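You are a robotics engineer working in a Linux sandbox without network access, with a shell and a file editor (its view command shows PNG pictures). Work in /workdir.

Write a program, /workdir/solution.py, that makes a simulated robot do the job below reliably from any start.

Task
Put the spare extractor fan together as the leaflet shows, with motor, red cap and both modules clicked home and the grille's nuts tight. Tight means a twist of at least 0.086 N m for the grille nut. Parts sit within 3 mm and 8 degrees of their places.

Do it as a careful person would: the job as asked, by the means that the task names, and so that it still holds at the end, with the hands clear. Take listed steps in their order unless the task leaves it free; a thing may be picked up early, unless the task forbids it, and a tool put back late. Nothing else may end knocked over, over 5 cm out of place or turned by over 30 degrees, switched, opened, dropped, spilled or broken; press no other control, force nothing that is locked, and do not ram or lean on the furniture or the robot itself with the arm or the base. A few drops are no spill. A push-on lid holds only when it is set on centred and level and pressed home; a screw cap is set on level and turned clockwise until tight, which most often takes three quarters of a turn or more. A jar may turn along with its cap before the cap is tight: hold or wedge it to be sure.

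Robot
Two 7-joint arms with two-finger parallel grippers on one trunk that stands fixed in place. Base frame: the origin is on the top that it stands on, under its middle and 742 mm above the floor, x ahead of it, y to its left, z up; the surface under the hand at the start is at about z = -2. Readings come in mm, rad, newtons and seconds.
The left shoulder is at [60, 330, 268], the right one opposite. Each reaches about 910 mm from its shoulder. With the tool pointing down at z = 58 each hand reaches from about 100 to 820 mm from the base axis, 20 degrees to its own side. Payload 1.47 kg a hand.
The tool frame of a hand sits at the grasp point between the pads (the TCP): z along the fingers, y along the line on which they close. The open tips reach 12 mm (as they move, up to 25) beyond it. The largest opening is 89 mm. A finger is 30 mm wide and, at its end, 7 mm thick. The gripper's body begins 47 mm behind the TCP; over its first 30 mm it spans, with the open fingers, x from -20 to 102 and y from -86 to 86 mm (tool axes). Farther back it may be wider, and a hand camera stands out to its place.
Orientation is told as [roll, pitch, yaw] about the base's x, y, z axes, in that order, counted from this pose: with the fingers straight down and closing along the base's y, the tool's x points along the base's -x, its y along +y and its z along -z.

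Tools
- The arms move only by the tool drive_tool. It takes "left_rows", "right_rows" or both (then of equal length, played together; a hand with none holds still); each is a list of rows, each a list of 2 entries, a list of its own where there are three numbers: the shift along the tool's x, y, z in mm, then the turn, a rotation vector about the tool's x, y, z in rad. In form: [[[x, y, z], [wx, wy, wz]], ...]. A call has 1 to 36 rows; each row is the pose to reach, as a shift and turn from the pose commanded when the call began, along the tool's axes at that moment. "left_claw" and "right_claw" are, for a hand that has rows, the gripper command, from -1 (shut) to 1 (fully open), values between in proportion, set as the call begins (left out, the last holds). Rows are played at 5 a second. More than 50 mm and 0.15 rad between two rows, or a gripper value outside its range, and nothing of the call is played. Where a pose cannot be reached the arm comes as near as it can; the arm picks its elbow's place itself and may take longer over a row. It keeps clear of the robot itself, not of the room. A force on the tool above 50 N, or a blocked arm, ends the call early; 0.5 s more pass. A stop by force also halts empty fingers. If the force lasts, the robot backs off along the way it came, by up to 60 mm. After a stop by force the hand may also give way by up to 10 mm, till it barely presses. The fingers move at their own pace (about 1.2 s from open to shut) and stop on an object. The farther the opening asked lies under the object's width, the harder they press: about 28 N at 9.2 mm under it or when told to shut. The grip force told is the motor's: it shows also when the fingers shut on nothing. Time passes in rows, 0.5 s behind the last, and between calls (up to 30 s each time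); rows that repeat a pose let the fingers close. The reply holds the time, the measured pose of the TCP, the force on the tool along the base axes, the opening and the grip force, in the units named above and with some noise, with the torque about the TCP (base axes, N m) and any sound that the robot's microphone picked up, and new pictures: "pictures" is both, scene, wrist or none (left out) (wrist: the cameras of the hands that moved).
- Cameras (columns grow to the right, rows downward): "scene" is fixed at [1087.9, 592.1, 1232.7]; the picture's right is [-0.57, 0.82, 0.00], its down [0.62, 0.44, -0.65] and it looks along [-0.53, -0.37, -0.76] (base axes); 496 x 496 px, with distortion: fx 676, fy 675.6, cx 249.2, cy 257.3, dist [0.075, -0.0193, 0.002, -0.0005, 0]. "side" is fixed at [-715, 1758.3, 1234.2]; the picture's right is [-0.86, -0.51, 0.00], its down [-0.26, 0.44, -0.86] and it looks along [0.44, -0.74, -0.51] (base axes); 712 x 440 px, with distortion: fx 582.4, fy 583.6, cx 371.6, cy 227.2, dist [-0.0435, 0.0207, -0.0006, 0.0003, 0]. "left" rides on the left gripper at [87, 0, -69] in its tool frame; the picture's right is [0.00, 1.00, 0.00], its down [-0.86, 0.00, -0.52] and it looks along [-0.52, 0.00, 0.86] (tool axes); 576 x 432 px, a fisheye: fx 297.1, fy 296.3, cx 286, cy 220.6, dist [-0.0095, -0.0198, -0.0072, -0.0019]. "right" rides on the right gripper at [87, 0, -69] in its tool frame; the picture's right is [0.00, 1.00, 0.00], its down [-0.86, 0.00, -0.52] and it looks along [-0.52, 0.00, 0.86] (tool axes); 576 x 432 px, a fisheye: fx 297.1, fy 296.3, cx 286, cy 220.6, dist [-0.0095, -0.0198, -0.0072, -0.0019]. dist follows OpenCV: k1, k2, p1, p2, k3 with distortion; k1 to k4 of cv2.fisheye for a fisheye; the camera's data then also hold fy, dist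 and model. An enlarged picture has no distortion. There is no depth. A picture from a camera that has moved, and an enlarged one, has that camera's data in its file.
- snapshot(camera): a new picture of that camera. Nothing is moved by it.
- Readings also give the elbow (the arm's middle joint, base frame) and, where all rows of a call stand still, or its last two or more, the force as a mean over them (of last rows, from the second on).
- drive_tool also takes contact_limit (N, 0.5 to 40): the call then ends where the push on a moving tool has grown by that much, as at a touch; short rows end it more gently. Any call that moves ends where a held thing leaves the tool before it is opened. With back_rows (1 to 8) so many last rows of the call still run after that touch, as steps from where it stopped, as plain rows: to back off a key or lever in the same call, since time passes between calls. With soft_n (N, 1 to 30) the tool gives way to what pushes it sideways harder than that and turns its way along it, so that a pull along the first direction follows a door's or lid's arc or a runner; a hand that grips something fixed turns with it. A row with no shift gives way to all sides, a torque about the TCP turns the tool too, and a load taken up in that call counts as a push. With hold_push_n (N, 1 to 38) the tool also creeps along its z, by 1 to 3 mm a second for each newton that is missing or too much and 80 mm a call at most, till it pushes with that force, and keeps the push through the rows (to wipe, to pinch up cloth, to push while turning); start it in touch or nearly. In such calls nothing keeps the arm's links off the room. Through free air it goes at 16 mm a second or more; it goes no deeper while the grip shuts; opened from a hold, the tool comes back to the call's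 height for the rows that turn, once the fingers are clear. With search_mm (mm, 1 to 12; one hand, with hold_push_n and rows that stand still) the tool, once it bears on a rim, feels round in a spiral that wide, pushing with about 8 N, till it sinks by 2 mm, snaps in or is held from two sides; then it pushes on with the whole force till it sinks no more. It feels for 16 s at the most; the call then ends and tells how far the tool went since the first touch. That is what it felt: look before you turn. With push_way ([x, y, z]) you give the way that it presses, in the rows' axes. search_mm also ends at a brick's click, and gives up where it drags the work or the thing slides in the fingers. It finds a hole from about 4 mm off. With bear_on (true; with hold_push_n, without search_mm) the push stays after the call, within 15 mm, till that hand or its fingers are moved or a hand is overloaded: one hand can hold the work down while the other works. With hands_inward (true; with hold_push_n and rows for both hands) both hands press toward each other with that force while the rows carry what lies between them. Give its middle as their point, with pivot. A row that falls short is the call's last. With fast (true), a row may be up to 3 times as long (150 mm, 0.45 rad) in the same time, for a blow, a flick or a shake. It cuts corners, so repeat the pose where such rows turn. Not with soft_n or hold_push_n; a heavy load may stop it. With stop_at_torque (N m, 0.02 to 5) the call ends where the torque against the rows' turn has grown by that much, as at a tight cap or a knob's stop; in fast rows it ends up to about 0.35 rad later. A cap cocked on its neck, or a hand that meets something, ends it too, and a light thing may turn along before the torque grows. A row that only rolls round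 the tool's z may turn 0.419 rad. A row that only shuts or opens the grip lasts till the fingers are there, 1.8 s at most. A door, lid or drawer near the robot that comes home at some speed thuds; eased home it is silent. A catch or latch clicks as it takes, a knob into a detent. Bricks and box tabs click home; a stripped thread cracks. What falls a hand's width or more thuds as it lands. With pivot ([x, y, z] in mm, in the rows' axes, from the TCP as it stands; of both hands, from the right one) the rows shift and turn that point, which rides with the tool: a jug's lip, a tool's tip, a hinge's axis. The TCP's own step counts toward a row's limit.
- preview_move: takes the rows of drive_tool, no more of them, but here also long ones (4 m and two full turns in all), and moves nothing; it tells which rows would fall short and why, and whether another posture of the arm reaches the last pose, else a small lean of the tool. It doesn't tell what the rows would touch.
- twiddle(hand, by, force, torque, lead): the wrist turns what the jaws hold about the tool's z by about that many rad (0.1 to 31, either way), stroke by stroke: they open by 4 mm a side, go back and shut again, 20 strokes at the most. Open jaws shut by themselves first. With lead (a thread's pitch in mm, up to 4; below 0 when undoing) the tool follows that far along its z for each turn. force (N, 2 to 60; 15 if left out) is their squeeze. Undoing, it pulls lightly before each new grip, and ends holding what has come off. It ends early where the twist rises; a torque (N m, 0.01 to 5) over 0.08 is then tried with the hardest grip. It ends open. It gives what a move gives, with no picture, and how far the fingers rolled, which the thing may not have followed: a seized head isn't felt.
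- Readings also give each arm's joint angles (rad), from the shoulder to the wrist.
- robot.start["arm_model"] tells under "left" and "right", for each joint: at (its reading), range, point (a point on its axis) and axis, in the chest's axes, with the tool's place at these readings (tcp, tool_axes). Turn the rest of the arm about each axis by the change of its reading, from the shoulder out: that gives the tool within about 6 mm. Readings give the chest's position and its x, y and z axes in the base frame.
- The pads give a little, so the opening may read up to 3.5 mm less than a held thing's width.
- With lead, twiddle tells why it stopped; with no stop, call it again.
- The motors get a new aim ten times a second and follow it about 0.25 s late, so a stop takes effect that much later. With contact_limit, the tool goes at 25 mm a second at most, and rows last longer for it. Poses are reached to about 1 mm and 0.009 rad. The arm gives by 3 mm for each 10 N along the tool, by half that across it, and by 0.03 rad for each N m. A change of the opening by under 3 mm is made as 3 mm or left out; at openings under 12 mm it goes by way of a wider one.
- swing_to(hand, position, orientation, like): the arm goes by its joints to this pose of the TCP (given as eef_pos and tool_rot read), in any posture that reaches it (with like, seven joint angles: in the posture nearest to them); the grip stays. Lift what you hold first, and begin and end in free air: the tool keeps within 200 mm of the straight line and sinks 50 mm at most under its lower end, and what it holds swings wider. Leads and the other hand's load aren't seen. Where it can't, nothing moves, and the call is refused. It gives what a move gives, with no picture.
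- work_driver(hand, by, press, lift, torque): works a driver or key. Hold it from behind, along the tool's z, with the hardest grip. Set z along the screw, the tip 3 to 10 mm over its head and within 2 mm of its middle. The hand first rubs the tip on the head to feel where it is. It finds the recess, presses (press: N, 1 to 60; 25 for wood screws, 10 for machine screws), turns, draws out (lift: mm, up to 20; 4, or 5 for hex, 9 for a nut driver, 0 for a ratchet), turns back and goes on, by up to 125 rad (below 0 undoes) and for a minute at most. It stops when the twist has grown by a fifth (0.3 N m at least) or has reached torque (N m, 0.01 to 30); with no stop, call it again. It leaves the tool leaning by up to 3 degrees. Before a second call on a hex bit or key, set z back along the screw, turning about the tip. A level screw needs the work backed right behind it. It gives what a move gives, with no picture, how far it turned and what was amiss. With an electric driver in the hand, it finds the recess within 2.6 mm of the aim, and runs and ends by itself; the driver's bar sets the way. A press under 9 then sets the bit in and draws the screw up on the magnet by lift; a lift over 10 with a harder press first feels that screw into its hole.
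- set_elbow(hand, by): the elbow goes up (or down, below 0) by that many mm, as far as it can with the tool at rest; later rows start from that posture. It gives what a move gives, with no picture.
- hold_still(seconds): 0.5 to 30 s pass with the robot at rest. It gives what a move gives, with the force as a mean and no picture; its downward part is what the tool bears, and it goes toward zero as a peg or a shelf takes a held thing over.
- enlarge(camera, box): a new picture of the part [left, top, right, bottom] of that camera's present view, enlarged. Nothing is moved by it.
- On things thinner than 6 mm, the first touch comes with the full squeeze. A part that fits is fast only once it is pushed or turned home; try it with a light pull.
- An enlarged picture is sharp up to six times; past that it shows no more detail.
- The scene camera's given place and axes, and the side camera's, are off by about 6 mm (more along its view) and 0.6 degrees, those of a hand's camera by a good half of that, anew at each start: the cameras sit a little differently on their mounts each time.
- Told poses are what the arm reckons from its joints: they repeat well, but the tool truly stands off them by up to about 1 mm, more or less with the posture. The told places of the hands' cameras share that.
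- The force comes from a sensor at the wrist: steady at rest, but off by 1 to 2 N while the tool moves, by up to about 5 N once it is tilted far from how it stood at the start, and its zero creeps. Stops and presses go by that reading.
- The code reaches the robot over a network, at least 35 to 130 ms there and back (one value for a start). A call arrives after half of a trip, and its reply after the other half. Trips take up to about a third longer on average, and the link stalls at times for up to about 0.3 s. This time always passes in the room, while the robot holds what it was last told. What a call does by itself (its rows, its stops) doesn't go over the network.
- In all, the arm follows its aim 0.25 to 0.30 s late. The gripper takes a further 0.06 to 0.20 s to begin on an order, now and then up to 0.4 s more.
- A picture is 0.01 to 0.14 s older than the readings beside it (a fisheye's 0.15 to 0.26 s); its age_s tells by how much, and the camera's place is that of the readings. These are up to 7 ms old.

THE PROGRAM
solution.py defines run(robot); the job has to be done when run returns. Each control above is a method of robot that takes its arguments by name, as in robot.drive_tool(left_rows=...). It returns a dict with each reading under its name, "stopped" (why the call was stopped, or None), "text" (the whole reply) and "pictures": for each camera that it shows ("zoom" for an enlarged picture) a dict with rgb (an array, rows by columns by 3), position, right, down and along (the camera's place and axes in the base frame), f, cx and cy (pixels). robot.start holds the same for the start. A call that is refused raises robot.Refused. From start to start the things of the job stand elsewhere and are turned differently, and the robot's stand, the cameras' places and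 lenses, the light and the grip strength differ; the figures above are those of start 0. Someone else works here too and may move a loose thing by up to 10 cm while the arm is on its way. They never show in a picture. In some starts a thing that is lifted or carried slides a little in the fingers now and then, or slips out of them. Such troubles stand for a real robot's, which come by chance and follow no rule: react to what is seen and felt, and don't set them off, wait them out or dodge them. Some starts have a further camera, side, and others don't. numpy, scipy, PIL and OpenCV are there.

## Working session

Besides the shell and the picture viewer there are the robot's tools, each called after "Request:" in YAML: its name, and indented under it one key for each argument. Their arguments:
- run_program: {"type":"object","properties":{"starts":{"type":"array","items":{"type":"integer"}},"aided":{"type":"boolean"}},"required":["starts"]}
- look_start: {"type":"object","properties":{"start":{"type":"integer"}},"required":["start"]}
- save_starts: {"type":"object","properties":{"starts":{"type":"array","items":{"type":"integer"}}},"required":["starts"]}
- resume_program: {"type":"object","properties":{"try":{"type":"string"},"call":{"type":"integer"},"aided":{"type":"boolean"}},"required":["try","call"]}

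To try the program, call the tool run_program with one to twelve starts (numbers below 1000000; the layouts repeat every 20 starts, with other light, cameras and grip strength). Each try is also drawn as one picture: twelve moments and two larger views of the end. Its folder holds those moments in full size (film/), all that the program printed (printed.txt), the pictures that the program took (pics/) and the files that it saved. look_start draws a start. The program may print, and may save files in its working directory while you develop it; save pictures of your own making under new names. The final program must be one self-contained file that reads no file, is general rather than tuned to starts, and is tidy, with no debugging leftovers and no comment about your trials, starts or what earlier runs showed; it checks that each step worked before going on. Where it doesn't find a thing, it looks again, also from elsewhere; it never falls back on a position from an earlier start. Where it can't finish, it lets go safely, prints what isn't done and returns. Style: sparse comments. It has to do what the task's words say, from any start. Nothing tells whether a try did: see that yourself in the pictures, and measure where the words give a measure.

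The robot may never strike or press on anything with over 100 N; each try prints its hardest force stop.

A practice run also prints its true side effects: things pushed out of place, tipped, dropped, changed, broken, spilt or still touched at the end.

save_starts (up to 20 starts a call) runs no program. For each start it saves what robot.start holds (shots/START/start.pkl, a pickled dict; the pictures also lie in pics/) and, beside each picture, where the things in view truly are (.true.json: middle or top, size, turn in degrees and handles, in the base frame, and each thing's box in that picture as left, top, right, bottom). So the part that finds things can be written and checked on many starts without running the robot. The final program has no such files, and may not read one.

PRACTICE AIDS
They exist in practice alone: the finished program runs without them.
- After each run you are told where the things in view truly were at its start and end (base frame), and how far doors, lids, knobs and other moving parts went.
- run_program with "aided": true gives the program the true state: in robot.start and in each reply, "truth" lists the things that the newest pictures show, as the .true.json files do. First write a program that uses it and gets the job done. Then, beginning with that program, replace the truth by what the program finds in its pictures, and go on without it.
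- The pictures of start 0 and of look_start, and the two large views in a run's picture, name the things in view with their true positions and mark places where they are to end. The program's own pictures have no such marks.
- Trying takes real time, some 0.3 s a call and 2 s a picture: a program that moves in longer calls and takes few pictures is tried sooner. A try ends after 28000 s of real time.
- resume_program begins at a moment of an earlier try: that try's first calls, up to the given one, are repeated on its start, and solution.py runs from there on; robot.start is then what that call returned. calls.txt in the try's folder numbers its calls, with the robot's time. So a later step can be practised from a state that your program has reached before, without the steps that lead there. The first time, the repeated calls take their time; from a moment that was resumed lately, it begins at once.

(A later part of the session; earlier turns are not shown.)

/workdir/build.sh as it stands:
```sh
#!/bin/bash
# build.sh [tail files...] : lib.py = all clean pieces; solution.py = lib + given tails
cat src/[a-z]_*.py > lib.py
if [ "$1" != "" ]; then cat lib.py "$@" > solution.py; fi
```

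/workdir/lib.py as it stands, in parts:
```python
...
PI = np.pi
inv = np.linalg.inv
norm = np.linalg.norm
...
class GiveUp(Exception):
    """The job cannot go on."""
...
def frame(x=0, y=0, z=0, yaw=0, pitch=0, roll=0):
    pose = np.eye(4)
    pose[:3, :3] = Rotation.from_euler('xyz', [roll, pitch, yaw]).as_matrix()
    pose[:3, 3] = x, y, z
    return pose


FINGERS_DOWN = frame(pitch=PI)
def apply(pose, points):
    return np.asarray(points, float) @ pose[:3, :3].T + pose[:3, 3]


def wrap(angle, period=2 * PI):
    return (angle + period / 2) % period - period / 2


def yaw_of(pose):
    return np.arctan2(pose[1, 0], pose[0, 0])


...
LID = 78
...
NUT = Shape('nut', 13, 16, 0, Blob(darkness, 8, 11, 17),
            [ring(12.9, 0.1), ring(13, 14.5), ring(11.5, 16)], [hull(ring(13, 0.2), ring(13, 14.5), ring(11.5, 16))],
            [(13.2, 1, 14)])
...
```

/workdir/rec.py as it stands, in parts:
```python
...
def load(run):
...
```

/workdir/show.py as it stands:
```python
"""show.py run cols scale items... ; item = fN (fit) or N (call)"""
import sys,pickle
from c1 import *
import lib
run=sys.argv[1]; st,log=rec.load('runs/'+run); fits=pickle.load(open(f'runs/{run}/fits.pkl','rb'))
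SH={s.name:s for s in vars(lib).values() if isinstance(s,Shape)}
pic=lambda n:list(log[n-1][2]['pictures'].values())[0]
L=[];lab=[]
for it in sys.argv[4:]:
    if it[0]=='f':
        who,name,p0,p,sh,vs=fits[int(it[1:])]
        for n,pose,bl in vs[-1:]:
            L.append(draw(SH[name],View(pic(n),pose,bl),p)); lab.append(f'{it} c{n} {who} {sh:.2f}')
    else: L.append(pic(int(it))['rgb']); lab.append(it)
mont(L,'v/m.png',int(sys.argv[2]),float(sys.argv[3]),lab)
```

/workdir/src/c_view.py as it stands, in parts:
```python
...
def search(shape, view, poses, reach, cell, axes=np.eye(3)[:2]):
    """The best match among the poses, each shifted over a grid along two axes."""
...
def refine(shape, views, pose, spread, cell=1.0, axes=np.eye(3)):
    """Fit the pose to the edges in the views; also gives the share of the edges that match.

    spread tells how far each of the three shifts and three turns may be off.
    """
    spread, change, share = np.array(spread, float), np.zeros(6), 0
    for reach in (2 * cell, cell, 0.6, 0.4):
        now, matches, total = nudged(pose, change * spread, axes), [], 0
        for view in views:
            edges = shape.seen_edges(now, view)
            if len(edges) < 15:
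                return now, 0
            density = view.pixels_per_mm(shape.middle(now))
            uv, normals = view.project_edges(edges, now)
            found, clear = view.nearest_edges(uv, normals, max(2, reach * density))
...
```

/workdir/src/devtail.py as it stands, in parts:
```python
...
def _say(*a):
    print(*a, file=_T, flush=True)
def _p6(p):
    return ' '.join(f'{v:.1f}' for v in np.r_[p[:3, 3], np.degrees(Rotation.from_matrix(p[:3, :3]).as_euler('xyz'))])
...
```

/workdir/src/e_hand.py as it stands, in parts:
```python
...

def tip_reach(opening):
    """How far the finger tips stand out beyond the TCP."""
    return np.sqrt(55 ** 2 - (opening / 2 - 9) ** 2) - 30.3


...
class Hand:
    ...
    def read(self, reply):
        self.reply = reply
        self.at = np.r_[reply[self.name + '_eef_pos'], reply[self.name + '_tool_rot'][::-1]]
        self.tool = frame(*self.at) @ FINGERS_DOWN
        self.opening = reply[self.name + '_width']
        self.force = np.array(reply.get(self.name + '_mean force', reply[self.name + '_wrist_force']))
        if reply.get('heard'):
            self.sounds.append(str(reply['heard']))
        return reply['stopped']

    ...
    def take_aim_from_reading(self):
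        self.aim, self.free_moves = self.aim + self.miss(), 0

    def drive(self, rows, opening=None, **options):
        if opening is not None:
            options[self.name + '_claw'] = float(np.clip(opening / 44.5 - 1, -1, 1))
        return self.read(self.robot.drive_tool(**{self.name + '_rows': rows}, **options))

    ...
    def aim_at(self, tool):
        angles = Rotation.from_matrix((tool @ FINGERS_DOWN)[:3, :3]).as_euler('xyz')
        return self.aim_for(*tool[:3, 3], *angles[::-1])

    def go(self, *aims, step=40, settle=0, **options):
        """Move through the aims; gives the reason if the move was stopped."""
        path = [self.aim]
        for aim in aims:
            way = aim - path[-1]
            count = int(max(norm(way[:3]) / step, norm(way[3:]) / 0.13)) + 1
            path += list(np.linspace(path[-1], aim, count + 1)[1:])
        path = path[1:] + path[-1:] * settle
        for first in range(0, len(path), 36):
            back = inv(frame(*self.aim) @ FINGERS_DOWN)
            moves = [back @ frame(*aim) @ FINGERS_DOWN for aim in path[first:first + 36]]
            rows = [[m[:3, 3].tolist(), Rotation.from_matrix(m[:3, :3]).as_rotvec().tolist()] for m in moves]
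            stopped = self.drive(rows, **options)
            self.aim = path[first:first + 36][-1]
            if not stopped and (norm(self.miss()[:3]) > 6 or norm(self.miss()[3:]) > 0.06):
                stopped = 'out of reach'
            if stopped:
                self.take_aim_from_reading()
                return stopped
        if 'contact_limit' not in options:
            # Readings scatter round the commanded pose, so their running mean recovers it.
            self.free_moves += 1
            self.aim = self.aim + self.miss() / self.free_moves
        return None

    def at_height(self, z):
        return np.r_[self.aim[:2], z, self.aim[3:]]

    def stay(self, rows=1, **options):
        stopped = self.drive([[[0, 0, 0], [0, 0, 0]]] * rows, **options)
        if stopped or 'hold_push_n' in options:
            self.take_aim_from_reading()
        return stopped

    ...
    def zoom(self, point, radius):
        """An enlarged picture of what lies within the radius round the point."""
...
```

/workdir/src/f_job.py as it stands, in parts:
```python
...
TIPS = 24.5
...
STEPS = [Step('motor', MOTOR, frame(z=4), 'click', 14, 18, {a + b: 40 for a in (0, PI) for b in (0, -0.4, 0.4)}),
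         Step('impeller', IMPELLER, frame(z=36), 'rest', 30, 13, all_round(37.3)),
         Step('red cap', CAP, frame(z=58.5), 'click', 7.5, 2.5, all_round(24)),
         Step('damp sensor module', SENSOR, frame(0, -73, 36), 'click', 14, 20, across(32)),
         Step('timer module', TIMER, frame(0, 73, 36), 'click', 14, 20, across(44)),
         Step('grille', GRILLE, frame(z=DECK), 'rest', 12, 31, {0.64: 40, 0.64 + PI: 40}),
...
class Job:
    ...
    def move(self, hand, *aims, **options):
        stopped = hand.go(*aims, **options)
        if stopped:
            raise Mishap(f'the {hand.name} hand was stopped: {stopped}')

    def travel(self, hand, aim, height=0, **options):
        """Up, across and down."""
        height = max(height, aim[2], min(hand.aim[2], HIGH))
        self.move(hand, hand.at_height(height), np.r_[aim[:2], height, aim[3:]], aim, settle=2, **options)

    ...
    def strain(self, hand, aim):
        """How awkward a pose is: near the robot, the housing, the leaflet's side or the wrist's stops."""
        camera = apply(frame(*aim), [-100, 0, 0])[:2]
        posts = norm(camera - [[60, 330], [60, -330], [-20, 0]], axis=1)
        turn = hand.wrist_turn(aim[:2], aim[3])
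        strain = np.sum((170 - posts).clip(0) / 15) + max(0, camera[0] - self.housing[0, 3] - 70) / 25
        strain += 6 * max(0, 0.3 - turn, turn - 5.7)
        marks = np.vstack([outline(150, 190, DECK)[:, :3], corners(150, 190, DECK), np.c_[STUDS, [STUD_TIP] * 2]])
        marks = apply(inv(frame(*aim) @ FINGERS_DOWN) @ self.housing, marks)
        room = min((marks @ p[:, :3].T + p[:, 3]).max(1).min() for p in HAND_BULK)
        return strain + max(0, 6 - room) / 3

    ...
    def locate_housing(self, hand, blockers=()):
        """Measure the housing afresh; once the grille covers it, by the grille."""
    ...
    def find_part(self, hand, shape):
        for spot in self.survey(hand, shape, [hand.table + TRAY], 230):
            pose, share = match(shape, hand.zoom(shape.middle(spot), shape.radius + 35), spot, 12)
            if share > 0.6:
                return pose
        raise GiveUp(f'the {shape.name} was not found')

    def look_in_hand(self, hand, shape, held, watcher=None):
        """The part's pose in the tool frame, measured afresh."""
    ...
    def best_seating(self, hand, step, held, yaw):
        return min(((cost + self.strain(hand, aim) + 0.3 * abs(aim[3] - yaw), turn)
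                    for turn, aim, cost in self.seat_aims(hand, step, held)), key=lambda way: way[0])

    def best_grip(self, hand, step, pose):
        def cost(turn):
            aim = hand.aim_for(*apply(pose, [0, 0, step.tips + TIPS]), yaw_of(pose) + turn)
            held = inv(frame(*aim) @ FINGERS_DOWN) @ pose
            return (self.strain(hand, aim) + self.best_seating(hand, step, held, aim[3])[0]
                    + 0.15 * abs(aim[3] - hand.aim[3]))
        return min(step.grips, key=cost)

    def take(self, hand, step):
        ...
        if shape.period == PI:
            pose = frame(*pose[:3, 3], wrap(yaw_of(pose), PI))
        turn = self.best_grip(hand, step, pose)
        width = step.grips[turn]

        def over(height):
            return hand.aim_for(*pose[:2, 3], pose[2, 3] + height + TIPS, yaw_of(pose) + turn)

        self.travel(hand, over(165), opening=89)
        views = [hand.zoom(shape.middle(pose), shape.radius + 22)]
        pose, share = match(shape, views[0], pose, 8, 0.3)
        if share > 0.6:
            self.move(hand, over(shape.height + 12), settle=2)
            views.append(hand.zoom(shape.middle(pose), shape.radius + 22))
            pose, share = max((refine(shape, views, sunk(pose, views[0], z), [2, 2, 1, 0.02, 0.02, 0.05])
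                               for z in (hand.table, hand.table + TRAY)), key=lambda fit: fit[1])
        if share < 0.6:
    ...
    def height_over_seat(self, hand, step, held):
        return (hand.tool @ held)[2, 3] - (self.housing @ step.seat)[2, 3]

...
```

View /workdir/v/m.png

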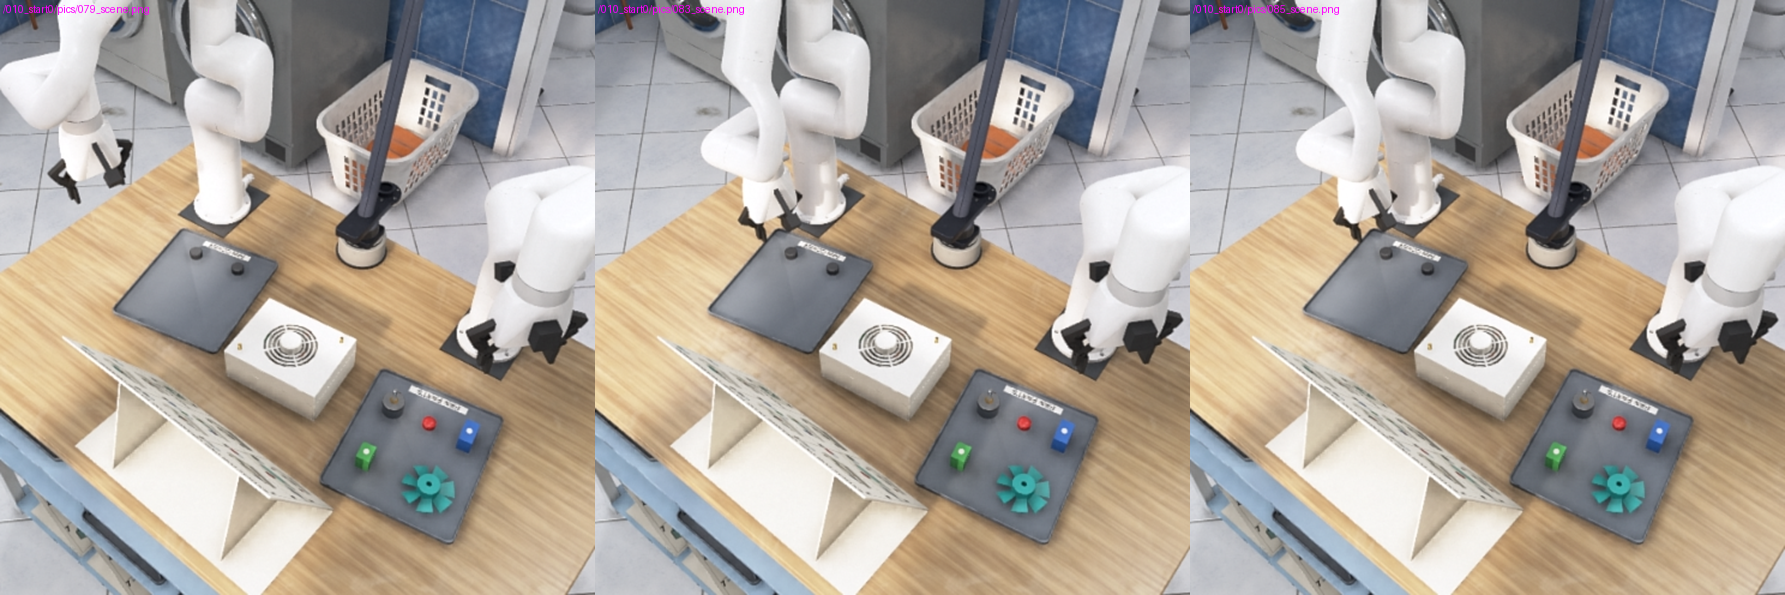

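```bash
cd /workdir && python3 - <<'EOF'
s=open('src/e_hand.py').read()
a=s.index('    def go(self'); b=s.index("            stopped = self.drive(rows, **options)\n            self.aim")
s=s[:a]+'''    def path(self, aims, step, turn):
        path = [self.aim]
        for aim in aims:
            way = aim - path[-1]
            count = int(max(norm(way[:3]) / step, norm(way[3:]) / turn)) + 1
            path += list(np.linspace(path[-1], aim, count + 1)[1:])
        return path[1:]

    def rows(self, path):
        moves = [inv(tool_pose(self.aim)) @ tool_pose(aim) for aim in path]
        return [[m[:3, 3].tolist(), Rotation.from_matrix(m[:3, :3]).as_rotvec().tolist()] for m in moves]

    def reaches(self, *aims):
        reply = self.robot.preview_move(**{self.name + '_rows': self.rows(self.path(aims, 150, 0.6))})
        return 'fall short' not in reply['text']

    def go(self, *aims, step=40, settle=0, **options):
        """Move through the aims; gives the reason if the move was stopped."""
        path = self.path(aims, step, 0.12) + [aims[-1]] * settle
        for first in range(0, len(path), 36):
'''+s[b:].replace("stopped = self.drive(rows, **options)\n            self.aim","stopped = self.drive(self.rows(path[first:first + 36]), **options)\n            self.aim",1)
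s=s.replace("self.tool = frame(*self.at) @ FINGERS_DOWN","self.tool = tool_pose(self.at)")
s=s.replace('''def tip_reach''','''def tool_pose(aim):
    return frame(*aim) @ FINGERS_DOWN


def tip_reach''')
open('src/e_hand.py','w').write(s)

s=open('src/f_job.py').read()
s=s.replace('''        strain += 6 * max(0, 0.3 - turn, turn - 5.7)
''','''        strain += 6 * max(0, 0.3 - turn, turn - 5.7)
        wrist = apply(frame(*aim), [0, 0, 247])
        strain += max(0, 135 - np.hypot(norm(wrist[:2] - hand.shoulder) - 76, wrist[2] - 268)) / 3
''').replace("inv(frame(*aim) @ FINGERS_DOWN) @ self.housing","inv(tool_pose(aim)) @ self.housing")
a=s.index('    def best_grip'); b=s.index("        self.travel(hand, over(165)")
s=s[:a]+'''    def grip_aim(self, hand, step, pose, turn, lean, height=0):
        tips = max(step.tips + 8 * abs(lean), 1.5 + 15 * abs(lean), height)
        at_tips = frame(*pose[:3, 3], yaw_of(pose) + turn) @ frame(z=tips, pitch=lean)
        return hand.aim_at(at_tips @ frame(z=TIPS) @ FINGERS_DOWN)

    def best_grip(self, hand, step, pose):
        """The hand's turn against the part, and the lean that it needs close to its shoulder."""
        def cost(grip):
            aim = self.grip_aim(hand, step, pose, *grip)
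            return (self.strain(hand, aim) + self.best_seating(hand, step, inv(tool_pose(aim)) @ pose, aim[3])[0]
                    + 0.15 * abs(aim[3] - hand.aim[3]) + 2.5 * bool(grip[1]) + 6 * abs(grip[1]))

        grips = [(turn, lean) for turn in step.grips for lean in (0, 0.12, -0.12, -0.2, -0.28, -0.36)]
        for grip in sorted(grips, key=cost)[:12]:
            aim = self.grip_aim(hand, step, pose, *grip)
            if hand.reaches(np.r_[aim[:2], hand.aim[2], aim[3:]], aim):
                return grip
        raise GiveUp(f'the {step.name} is out of reach')

    def take(self, hand, step):
        shape = step.shape
        pose = self.find_part(hand, shape)
        if shape.period == PI:
            pose = frame(*pose[:3, 3], wrap(yaw_of(pose), PI))
        turn, lean = self.best_grip(hand, step, pose)
        width = step.grips[turn]

        def over(height):
            return self.grip_aim(hand, step, pose, turn, lean, height)

'''+s[b:]
open('src/f_job.py','w').write(s)

s=open('src/c_view.py').read()
s=s.replace('''    for reach in (2 * cell''','''    spread[5] *= bool(shape.period)
    for reach in (2 * cell''')
open('src/c_view.py','w').write(s)
EOF
python3 - <<'EOF'
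import pickle,numpy as np
st=pickle.load(open('/workdir/runs/009_start0/state.pkl','rb'))
open('/workdir/src/s009.py','w').write('\n\n_S = '+repr([np.asarray(x).tolist() for x in st])+'''
def _job(robot):
    j = Job(robot); L, R = j.left, j.right
    L.mount, L.mount_error, L.table, R.mount, R.mount_error, R.table, j.housing = [np.array(x) for x in _S]
    j.done.append(STEPS[5])
    return j, L, R
''')
EOF
cat > src/x2.py <<'EOF'


def run(robot):
    j, L, R = _job(robot)
    step = STEPS[7]
    held = j.take(R, step); _say('held', _p6(FINGERS_DOWN @ held), R.reply['right_joint angles'])
    if abs(R.aim[4]) > .05:
        aim = R.aim + [0, 0, 25, 0, 0, 0]; j.move(R, aim); aim = np.r_[aim[:2] + np.array([333, -208]) - (R.tool @ held)[:2, 3], aim[2:]]
        j.move(R, aim, settle=2); R.go(aim - [0, 0, 28, 0, 0, 0], step=2.5, contact_limit=3); R.stay(2, opening=46); j.move(R, R.at_height(100))
        j.find_part = lambda h, s: frame(333, -208, R.table + 4)
        held = j.take(R, step); _say('held', _p6(FINGERS_DOWN @ held))
    turn = j.best_seating(R, step, held, R.aim[3])[1]
    over = lambda h: R.aim_at(frame(z=h) @ j.housing @ step.seat @ turn @ inv(held))
    j.travel(R, over(30), step=25)
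    j.locate_housing(R, [(NUT.solids, R.tool @ held)]); held = j.look_in_hand(R, NUT, held); _say('held', _p6(FINGERS_DOWN @ held))
    R.zoom(apply(j.housing @ step.seat, [0, 0, 15]), 35)
    j.move(R, over(16), settle=2)
    R.go(over(-2), step=1, contact_limit=3); _say('h', j.height_over_seat(R, step, held))
    R.zoom(apply(j.housing @ step.seat, [0, 0, 15]), 35)
    for k in range(4):
        r = robot.twiddle(hand='right', by=6.3 if k == 0 else 20, force=15, torque=0.12, lead=1.0); R.read(r); R.take_aim_from_reading()
        v = R.zoom(apply(j.housing @ step.seat, [0, 0, 15]), 35)
        p = search(NUT, v, [j.housing @ step.seat @ frame(z=z) for z in np.arange(-1, 13, .5)], 0.5, 0.5)
        p, sh = refine(NUT, [v], p, [.1, .1, 3, .01, .01, 0]); _say('nut', _p6(inv(j.housing @ step.seat) @ p), 'h', j.height_over_seat(R, step, held))
        if r['stopped']: break
EOF
./build.sh src/s009.py src/x2.py src/devtail.py
```

```text
(no output)
```

Request:
resume_program:
  try: "009_start0"
  call: 53

```text
start 0: the program ran to its end; ended at 319 s after 45 calls; force stops 0; side effects: none; picture: runs/011_start0/film.png
truly, at the start (base frame, mm): spare fan housing middle [346.0, 60.0, 43.0], turned -87.0 degrees; fan impeller middle [419.0, 393.0, 13.0], turned -83.0 degrees; fan grille middle [332.0, -208.0, 24.0], turned -81.0 degrees; fan motor middle [313.0, 262.0, 33.0], turned -83.0 degrees; impeller cap middle [306.0, 332.0, 9.0], turned -83.0 degrees; timer module middle [297.0, 401.0, 19.0], turned -83.0 degrees; damp sensor module middle [434.0, 278.0, 19.0], turned -83.0 degrees; grille nut middle [203.0, -177.0, 10.0], turned -81.0 degrees; grille nut middle [218.0, -276.0, 10.0], turned -81.0 degrees; fan leaflet middle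 [617.0, 66.0, 130.0], turned -95.0 degrees; fan parts tray middle [366.0, 335.0, 4.0], turned -83.0 degrees; fan cover tray middle [287.0, -215.0, 4.0], turned -81.0 degrees
truly, at the end (base frame, mm): spare fan housing middle [404.0, 79.0, 43.0], turned -126.0 degrees; fan impeller middle [419.0, 393.0, 13.0], turned -83.0 degrees; fan grille middle [404.0, 78.0, 70.0], turned -126.0 degrees; fan motor middle [313.0, 262.0, 33.0], turned -83.0 degrees; impeller cap middle [306.0, 332.0, 9.0], turned -83.0 degrees; timer module middle [297.0, 401.0, 19.0], turned -83.0 degrees; damp sensor module middle [434.0, 278.0, 19.0], turned -83.0 degrees; grille nut middle [203.0, -177.0, 10.0], turned -81.0 degrees; grille nut middle [404.0, -13.0, 84.0], turned 30.0 degrees; fan leaflet middle [623.0, 64.0, 130.0], turned -95.0 degrees; fan cover tray middle [287.0, -215.0, 4.0], turned -81.0 degrees; fan parts tray middle [366.0, 335.0, 4.0], turned -83.0 degrees
wall 443 cpu 2
```

```bash
cd /workdir && cut -c1-500 runs/011_start0/trace.txt
```

```text
3 R  rows=8 claw=1.0 > 334.8 -159.9 298.9 | 0.002 0.183 0.257 F -0.19 0.73 -0.13 Tz -0.01 w 89.0
5 R  rows=8 claw=1.0 > 335.0 -300.4 301.0 | 0.0 0.178 -0.194 F -0.13 -0.18 -0.48 Tz -0.01 w 89.0
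    fit 0 find_part nut 219.4 -276.9 0.0 -0.0 0.0 -0.0 0.79
8 preview_move {'stopped': None, 'text': 'every row is in reach', 'every row is in reach': '', 'pictures': {}}
9 R  rows=19 claw=1.0 > 219.2 -269.1 188.8 | 0.0 -0.365 -1.573 F 0.4 0.93 0.26 Tz -0.01 w 89.0
    fit 1 take nut 219.0 -276.8 0.6 0.0 0.0 0.0 0.90
11 R  rows=6 > 218.9 -268.5 51.8 | 0.0 -0.365 -1.571 F 0.52 0.95 0.21 Tz -0.01 w 89.0
    fit 2 take nut 218.8 -278.1 -1.5 -0.9 0.5 -0.0 0.65
    fit 3 take nut 218.9 -276.8 0.5 0.0 0.2 0.0 0.94
13 R  rows=4 claw=0.03 > 218.6 -267.7 44.7 | -0.002 -0.365 -1.573 F 0.14 0.66 0.79 Tz -0.01 w 45.4
14 R  rows=3 contact_limit=6 > 218.4 -268.8 30.8 | -0.002 -0.365 -1.573 F 0.1 0.8 0.9 Tz 0.0 w 45.4
15 R  rows=2 claw=-0.69 > 219.2 -268.2 30.9 | -0.002 -0.365 -1.573 F 0.2 0.85 1.02 Tz -0.01 w 25.6
    fit 4 look_in_hand nut 219.9 -276.8 0.6 -0.2 0.2 -0.1 0.92
held -2.7 0.8 -31.4 20.7 0.0 90.1 [0.291, -0.469, 0.49, 3.119, -0.091, 0.691, -0.784]
17 R  rows=1 > 219.5 -268.5 55.6 | -0.002 -0.365 -1.573 F 0.3 0.9 0.9 Tz -0.03 w 25.6
18 R  rows=6 > 331.9 -199.6 55.3 | 0.0 -0.361 -1.574 F 0.59 0.71 0.78 Tz -0.01 w 25.6
19 R  rows=12 contact_limit=3 > 331.9 -199.0 30.2 | 0.0 -0.361 -1.574 F 0.0 0.5 1.5 Tz -0.01 w 25.6 stopped in row 12 (right hand): the force on the tool changed by as much as was asked; the commanded pose now lies on the row's line, as far along as the tool got
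20 R  rows=2 claw=0.03 > 331.9 -199.0 30.1 | 0.0 -0.361 -1.574 F 0.11 0.71 1.17 Tz 0.01 w 46.4
21 R  rows=2 > 331.6 -199.6 99.6 | 0.002 -0.359 -1.574 F -0.3 0.6 0.7 Tz 0.01 w 46.4
22 preview_move {'stopped': None, 'text': 'every row is in reach', 'every row is in reach': '', 'pictures': {}}
23 R  rows=9 claw=1.0 > 333.1 -207.8 189.9 | 0.001 0.0 -1.569 F 0.15 -0.01 0.27 Tz 0.0 w 89.0
    fit 5 take nut 332.7 -209.2 0.4 0.1 0.0 0.0 0.94
25 R  rows=6 > 332.6 -208.7 53.3 | -0.004 0.0 -1.569 F 0.64 0.06 0.08 Tz -0.01 w 89.0
    fit 6 take nut 332.6 -209.5 -0.2 -0.2 0.6 -0.0 0.93
    fit 7 take nut 332.7 -209.3 0.0 -0.1 0.4 -0.0 0.93
27 R  rows=4 claw=0.03 > 332.1 -209.4 45.6 | -0.004 0.0 -1.569 F 0.14 -0.13 0.3 Tz 0.0 w 45.4
28 R  rows=4 contact_limit=6 > 332.5 -209.3 28.1 | -0.004 0.0 -1.569 F 0.0 -0.1 0.4 Tz 0.01 w 45.4
29 R  rows=2 claw=-0.69 > 332.6 -209.3 28.2 | -0.004 0.0 -1.569 F 0.05 -0.18 0.54 Tz 0.01 w 25.6
    fit 8 look_in_hand nut 333.2 -209.3 0.1 -0.4 0.2 0.0 0.94
held -0.0 0.7 -28.1 -0.4 -0.1 89.9
31 R  rows=17 > 405.3 -12.0 132.0 | 0.0 0.007 -1.512 F 0.24 0.09 0.18 Tz 0.0 w 25.6
    fit 9 locate_housing grille 347.9 59.9 45.9 -0.1 0.1 3.0 0.82
    fit 10 look_in_hand nut 406.0 -12.0 103.9 -0.0 -0.1 3.3 0.93
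held 0.2 0.7 -28.1 -0.4 -0.1 89.9
35 R  rows=3 > 405.8 -11.3 118.0 | 0.0 0.007 -1.512 F 0.17 0.01 0.2 Tz 0.0 w 25.6
36 R  rows=18 contact_limit=3 > 406.0 -11.1 112.7 | -0.002 0.007 -1.52 F 0.0 -0.3 0.2 Tz 0.0 w 25.6 stopped in row 8 (right hand): the force on the tool changed by as much as was asked; the commanded pose now lies on the row's line, as far along as the tool got
h 10.673027800138016
38 R twiddle by=6.3 force=15 torque=0.12 lead=1.0 > 405.9 -12.0 111.9 | -0.002 -0.014 1.602 F 0.18 -0.05 0.17 Tz 0.0 w 38.4 fingers rolled: 6.301 strokes: 3
    fit 11 run nut 406.0 -11.6 80.0 -0.1 -1.1 3.0 0.95
nut -0.7 -0.5 6.1 -0.1 -1.1 0.0 h 9.87972273133876
40 R twiddle by=20 force=15 torque=0.12 lead=1.0 > 405.8 -12.8 109.3 | 0.002 -0.003 1.255 F 0.03 -0.07 0.03 Tz 0.0 w 38.4 fingers rolled: 16.057 strokes: 6
    fit 12 run nut 406.2 -10.6 75.6 0.7 -0.6 3.0 0.92
nut -0.5 0.5 1.7 0.7 -0.6 -0.0 h 7.277644537984031
42 R twiddle by=20 force=15 torque=0.12 lead=1.0 > 404.5 -12.8 107.4 | -0.004 -0.01 1.241 F 0.01 -0.08 0.06 Tz 0.0 w 38.4 fingers rolled: 15.708 strokes: 6
    fit 13 run nut 406.0 -11.5 73.1 -0.2 -1.4 3.0 0.75
nut -0.7 -0.4 -0.9 -0.2 -1.4 0.0 h 5.3761733819216175
44 R twiddle by=20 force=15 torque=0.12 lead=1.0 > 404.7 -13.7 106.3 | -0.012 0.007 -2.779 F 0.24 -0.12 -0.07 Tz 0.0 w 38.4 fingers rolled: 3.91 strokes: 4 stopped: the twist at the wrist rose to the torque asked for
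    fit 14 run nut 407.2 -11.6 77.8 0.4 0.1 3.0 0.34
nut 0.5 -0.6 3.9 0.4 0.1 0.0 h 4.267559226824744
```

```bash
cd /workdir && python3 show.py 011_start0 4 0.8 f4 f9 34 37 f11 f12 f13 f14; tail -12 runs/011_start0/calls.txt
```

```text
87 132.0 s enlarge
88 133.3 s drive_tool
89 135.5 s drive_tool
90 135.6 s enlarge
91 155.4 s twiddle
92 155.5 s enlarge
93 219.2 s twiddle
94 219.3 s enlarge
95 282.5 s twiddle
96 282.6 s enlarge
97 318.4 s twiddle
98 318.5 s enlarge
```

View /workdir/v/m.png

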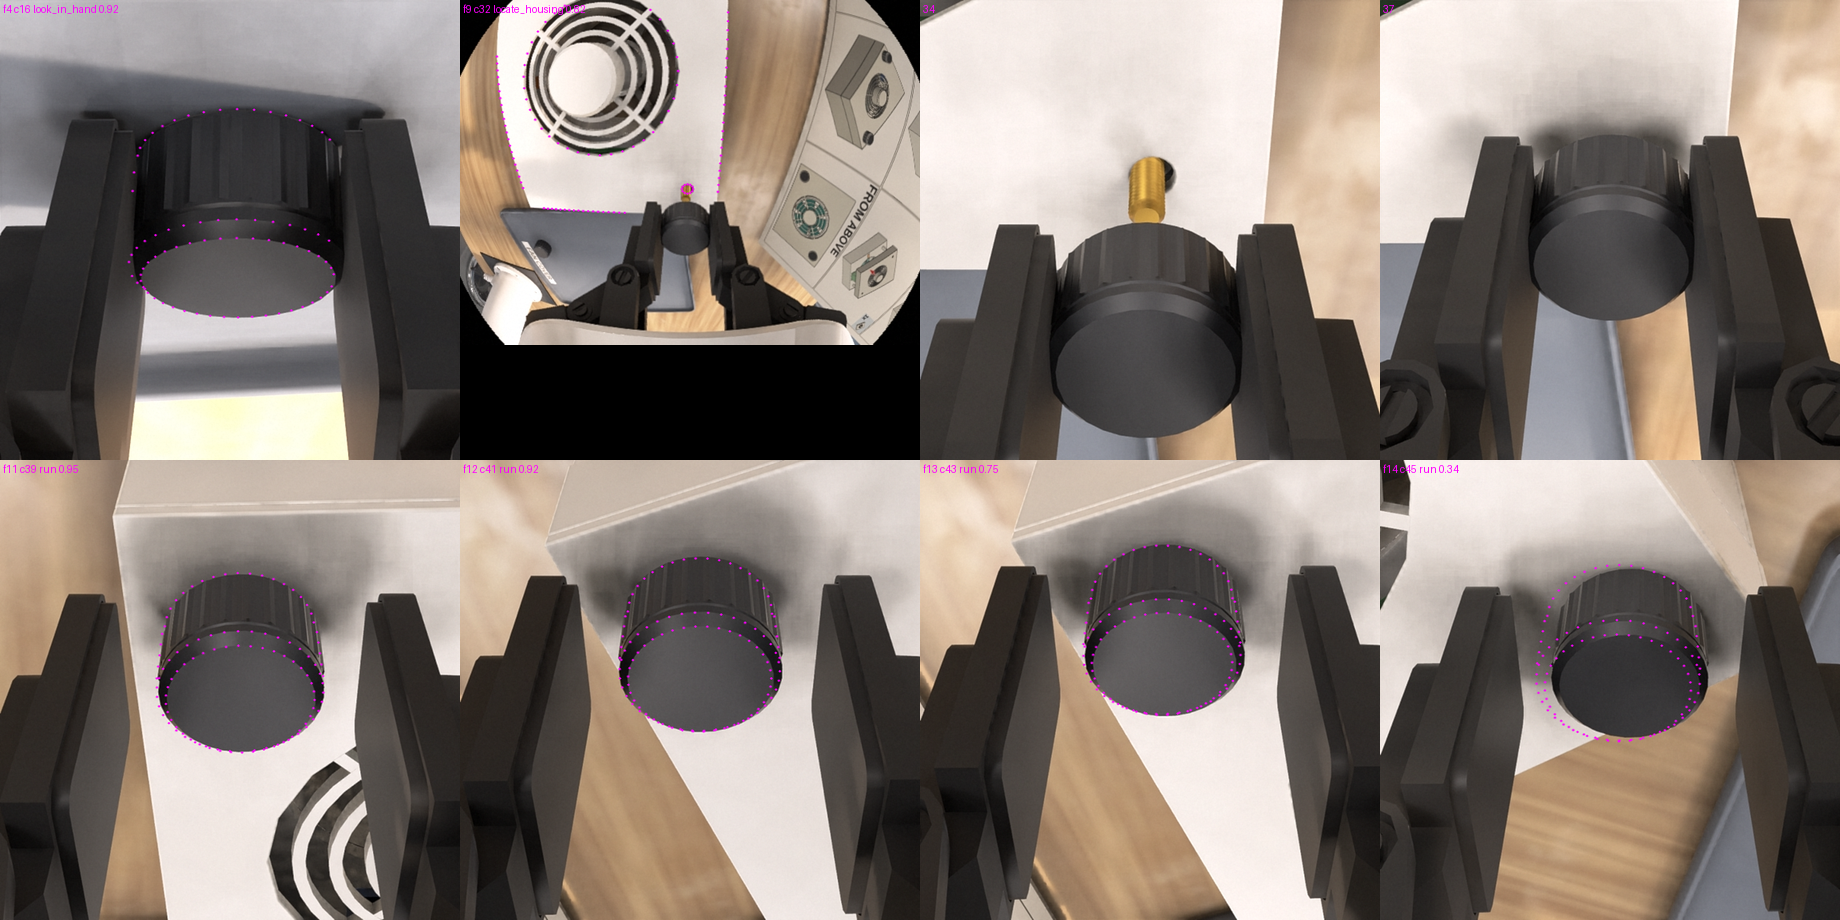

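```bash
cd /workdir && cat > src/x2.py <<'EOF'


def run(robot):
    j, L, R = _job(robot)
    step = STEPS[7]
    z0 = 112.7 - 10.67
    R.go(R.at_height(z0), step=1, contact_limit=3); _say('h', R.at[2] - z0)
    def look():
        c = frame(*R.at[:2], R.table + LID)
        v = R.zoom(apply(c, [0, 0, 12]), 30)
        p = search(NUT, v, [c @ frame(z=z) for z in np.arange(-1, 13, .5)], 0.0, 0.5)
        p, sh = refine(NUT, [v], p, [.001, 1, 3, .001, .001, 0], axes=R.tool[:3, :3]); _say('nut', _p6(inv(c) @ p))
    def aim(yaw, z): return np.r_[xy, z, yaw, 0, 0]
    xy = R.aim[:2].copy(); a, b = 0.3, -1.7
    total = 0
    for k in range(26):
        R.stay(1, opening=36)
        R.drive(R.rows(R.path([aim(a, z0)], 40, 0.14 if k == 0 else 0.14))); R.aim = aim(a, z0)
        R.stay(1, opening=14)
        n = 5 if k < 14 else 20
        s = R.drive([[[0, 0, 0], [0, 0, 2.0 * (i + 1) / n]] for i in range(n)], stop_at_torque=0.05); R.aim = aim(b, z0)
        total += a - R.at[3]; _say('total', total)
        if k % 4 == 0: look()
        if s: break
    R.take_aim_from_reading(); look()
    R.stay(6, hold_push_n=20)
    for k in range(14):
        R.drive([[[0, 0, 0], [0, 0, 0.06]]] * 3, hold_push_n=20)
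        if R.sounds or abs(R.reply['right_wrist_torque'][2]) > 0.7: break
    R.stay(1, opening=36)
EOF
./build.sh src/s009.py src/x2.py src/devtail.py
```

```text
(no output)
```

Request:
resume_program:
  try: "011_start0"
  call: 89

```text
start 0: the program ran to its end; ended at 403 s after 131 calls; force stops 0; side effects: none; picture: runs/012_start0/film.png
truly, at the start (base frame, mm): spare fan housing middle [346.0, 60.0, 43.0], turned -87.0 degrees; fan impeller middle [419.0, 393.0, 13.0], turned -83.0 degrees; fan grille middle [332.0, -208.0, 24.0], turned -81.0 degrees; fan motor middle [313.0, 262.0, 33.0], turned -83.0 degrees; impeller cap middle [306.0, 332.0, 9.0], turned -83.0 degrees; timer module middle [297.0, 401.0, 19.0], turned -83.0 degrees; damp sensor module middle [434.0, 278.0, 19.0], turned -83.0 degrees; grille nut middle [203.0, -177.0, 10.0], turned -81.0 degrees; grille nut middle [218.0, -276.0, 10.0], turned -81.0 degrees; fan leaflet middle [617.0, 66.0, 130.0], turned -95.0 degrees; fan parts tray middle [366.0, 335.0, 4.0], turned -83.0 degrees; fan cover tray middle [287.0, -215.0, 4.0], turned -81.0 degrees
truly, at the end (base frame, mm): spare fan housing middle [347.0, 61.0, 43.0], turned -87.0 degrees; fan impeller middle [419.0, 393.0, 13.0], turned -83.0 degrees; fan grille middle [347.0, 62.0, 70.0], turned -87.0 degrees; fan motor middle [313.0, 262.0, 33.0], turned -83.0 degrees; impeller cap middle [306.0, 332.0, 9.0], turned -83.0 degrees; timer module middle [297.0, 401.0, 19.0], turned -83.0 degrees; damp sensor module middle [434.0, 278.0, 19.0], turned -83.0 degrees; grille nut middle [203.0, -177.0, 10.0], turned -81.0 degrees; grille nut middle [366.0, 13.0, 88.0], turned 158.0 degrees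; fan leaflet middle [617.0, 66.0, 130.0], turned -95.0 degrees; fan cover tray middle [287.0, -215.0, 4.0], turned -81.0 degrees; fan parts tray middle [366.0, 335.0, 4.0], turned -83.0 degrees
wall 302 cpu 1
```

```bash
cd /workdir && grep -v "claw\|rows=1[45] >\|fit " runs/012_start0/trace.txt | cut -c1-220; tail -2 runs/012_start0/calls.txt
```

```text
3 R  rows=12 contact_limit=3 > 406.3 -10.6 113.9 | 0.0 0.005 -1.513 F 0.2 0.0 0.7 Tz 0.0 w 25.3 stopped in row 3 (right hand): the force on the tool changed by as much as was asked; the commanded pose now lies on the row
h 11.870000000000005
5 R  rows=13 > 405.8 -11.4 101.6 | -0.002 0.005 0.302 F 0.2 -0.2 0.0 Tz 0.0 w 35.5
7 R  rows=5 stop_at_torque=0.05 > 405.6 -11.0 102.4 | 0.0 0.004 -1.705 F 0.1 0.0 0.0 Tz 0.0 w 13.4
total 2.005
nut 0.1 -0.0 9.6 -0.0 0.0 0.0
12 R  rows=5 stop_at_torque=0.05 > 405.5 -10.6 101.9 | 0.0 0.003 -1.702 F 0.2 -0.2 0.1 Tz 0.0 w 13.4
total 4.007
16 R  rows=5 stop_at_torque=0.05 > 405.7 -10.7 102.4 | 0.001 0.004 -1.702 F 0.4 -0.2 0.1 Tz 0.0 w 13.4
total 6.0089999999999995
20 R  rows=5 stop_at_torque=0.05 > 405.7 -10.8 101.8 | 0.0 0.002 -1.705 F 0.0 -0.1 0.1 Tz 0.0 w 13.4
total 8.014
24 R  rows=5 stop_at_torque=0.05 > 405.7 -11.2 101.5 | -0.002 0.004 -1.705 F 0.1 -0.4 -0.1 Tz 0.01 w 13.4
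total 10.018999999999998
nut -0.0 0.0 9.8 0.0 -0.0 -0.0
29 R  rows=5 stop_at_torque=0.05 > 405.9 -11.1 101.7 | 0.0 0.002 -1.71 F 0.0 -0.1 0.0 Tz -0.01 w 13.4
total 12.028999999999998
33 R  rows=5 stop_at_torque=0.05 > 406.1 -11.1 102.2 | 0.0 0.004 -1.705 F 0.1 -0.2 -0.2 Tz 0.0 w 13.4
total 14.033999999999999
37 R  rows=5 stop_at_torque=0.05 > 406.2 -11.1 102.2 | 0.002 0.004 -1.703 F -0.2 -0.2 0.1 Tz 0.0 w 13.4
total 16.037
41 R  rows=5 stop_at_torque=0.05 > 406.0 -11.1 102.4 | -0.003 0.004 -1.705 F 0.2 0.0 -0.1 Tz 0.0 w 13.4
total 18.041999999999998
nut -0.2 0.0 9.8 -0.0 0.0 0.0
46 R  rows=5 stop_at_torque=0.05 > 406.1 -10.7 102.0 | -0.002 0.004 -1.704 F 0.0 -0.3 -0.3 Tz 0.0 w 13.4
total 20.046
50 R  rows=5 stop_at_torque=0.05 > 406.2 -11.1 102.6 | -0.002 0.003 -1.707 F 0.1 -0.2 0.0 Tz 0.0 w 13.4
total 22.053
54 R  rows=5 stop_at_torque=0.05 > 405.9 -11.6 102.2 | -0.002 0.003 -1.707 F 0.0 -0.2 0.0 Tz 0.0 w 13.4
total 24.060000000000002
58 R  rows=5 stop_at_torque=0.05 > 406.0 -10.5 101.7 | 0.0 0.004 -1.704 F 0.0 0.0 -0.2 Tz 0.0 w 13.4
total 26.064000000000004
nut 0.1 -0.0 9.8 0.0 0.0 0.0
63 R  rows=5 stop_at_torque=0.05 > 405.7 -10.4 102.5 | -0.003 0.005 -1.705 F 0.2 0.0 0.0 Tz 0.0 w 13.4
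total 28.069000000000003
67 R  rows=20 stop_at_torque=0.05 > 405.5 -11.0 101.6 | 0.0 0.005 -1.705 F -0.2 0.0 -0.3 Tz -0.01 w 13.4
total 30.074
71 R  rows=20 stop_at_torque=0.05 > 406.2 -11.3 101.8 | 0.0 0.006 -1.702 F 0.1 -0.2 -0.1 Tz 0.0 w 13.4
total 32.076
75 R  rows=20 stop_at_torque=0.05 > 406.2 -10.7 102.0 | -0.003 0.003 -1.701 F 0.0 -0.1 0.1 Tz -0.01 w 13.4
total 34.077
nut 0.4 -0.1 8.5 0.0 0.0 -0.0
80 R  rows=20 stop_at_torque=0.05 > 406.3 -11.4 102.2 | -0.002 0.004 -1.705 F 0.0 -0.1 0.0 Tz 0.0 w 13.4
total 36.082
84 R  rows=20 stop_at_torque=0.05 > 405.6 -11.3 102.1 | -0.003 0.003 -1.702 F 0.2 0.0 -0.2 Tz 0.0 w 13.4
total 38.084
88 R  rows=20 stop_at_torque=0.05 > 405.9 -10.6 102.2 | -0.005 0.001 -1.705 F 0.5 0.1 -0.1 Tz 0.0 w 13.4
total 40.089000000000006
92 R  rows=20 stop_at_torque=0.05 > 405.4 -10.9 101.9 | -0.002 0.005 -1.703 F 0.3 0.2 -0.2 Tz 0.0 w 13.4
total 42.092000000000006
nut 0.1 -0.0 9.5 0.0 -0.0 -0.0
97 R  rows=20 stop_at_torque=0.05 > 405.7 -10.9 102.0 | 0.0 0.005 -1.701 F 0.2 0.1 -0.3 Tz 0.0 w 13.4
total 44.093
101 R  rows=20 stop_at_torque=0.05 > 405.8 -11.1 101.7 | -0.002 0.005 -1.702 F 0.3 0.0 0.1 Tz 0.0 w 13.4
total 46.095000000000006
105 R  rows=20 stop_at_torque=0.05 > 405.8 -10.8 101.6 | -0.002 0.006 -1.707 F 0.2 0.2 0.0 Tz -0.01 w 13.4
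total 48.102000000000004
109 R  rows=20 stop_at_torque=0.05 > 405.1 -11.4 102.3 | -0.006 0.003 -1.703 F 0.0 0.1 0.0 Tz -0.01 w 13.4
total 50.105000000000004
nut -0.2 0.0 12.0 -0.0 -0.0 0.0
114 R  rows=20 stop_at_torque=0.05 > 406.1 -11.5 101.5 | -0.005 0.004 -1.707 F 0.1 0.3 -0.1 Tz 0.0 w 13.4
total 52.112
nut -0.1 0.0 9.7 -0.0 0.0 0.0
116 R  rows=6 hold_push_n=20 > 408.1 -10.1 100.3 | 0.0 0.003 -1.703 F -3.71 -4.24 16.74 Tz 0.05 w 14.1
117 R  rows=3 hold_push_n=20 > 408.8 -9.9 100.6 | 0.005 0.005 -1.763 F -2.39 -4.61 18.76 Tz 0.12 w 14.1
118 R  rows=3 hold_push_n=20 > 409.3 -9.8 100.5 | 0.0 0.004 -1.819 F -2.42 -4.88 19.71 Tz 0.15 w 13.4
119 R  rows=3 hold_push_n=20 > 409.4 -9.7 100.3 | 0.003 0.002 -1.872 F -2.86 -5.06 19.84 Tz 0.15 w 13.4
120 R  rows=3 hold_push_n=20 > 409.9 -9.5 100.3 | 0.005 0.003 -1.941 F -1.26 -4.37 20.24 Tz 0.15 w 13.4
121 R  rows=3 hold_push_n=20 > 410.1 -9.2 100.5 | 0.009 0.007 -2.002 F 0.38 -2.88 18.12 Tz 0.14 w 14.1
122 R  rows=3 hold_push_n=20 > 410.4 -9.0 100.5 | 0.007 0.007 -2.063 F -0.51 -3.3 20.76 Tz 0.17 w 14.1
123 R  rows=3 hold_push_n=20 > 410.6 -8.9 100.5 | 0.009 0.01 -2.119 F -0.36 -2.74 20.22 Tz 0.17 w 14.1
124 R  rows=3 hold_push_n=20 > 411.1 -9.1 100.6 | 0.005 0.012 -2.182 F 0.8 -2.55 20.02 Tz 0.15 w 14.1
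125 R  rows=3 hold_push_n=20 > 411.3 -9.1 100.6 | 0.005 0.012 -2.241 F 1.66 -2.32 20.05 Tz 0.15 w 14.1
126 R  rows=3 hold_push_n=20 > 411.6 -9.2 100.6 | 0.003 0.016 -2.298 F 1.75 -2.18 20.15 Tz 0.18 w 14.4
127 R  rows=3 hold_push_n=20 > 411.8 -9.3 100.3 | 0.005 0.014 -2.36 F 1.64 -3.21 20.43 Tz 0.19 w 14.4
128 R  rows=3 hold_push_n=20 > 412.2 -9.5 100.2 | 0.002 0.011 -2.417 F 2.08 -3.24 20.01 Tz 0.16 w 14.1
129 R  rows=3 hold_push_n=20 > 412.3 -9.5 100.3 | 0.002 0.009 -2.477 F 2.11 -3.74 20.31 Tz 0.17 w 14.1
130 R  rows=3 hold_push_n=20 > 412.5 -9.6 100.3 | 0.003 0.014 -2.545 F 3.86 -3.29 18.92 Tz 0.08 w 14.4
219 401.0 s drive_tool
220 403.0 s drive_tool
```

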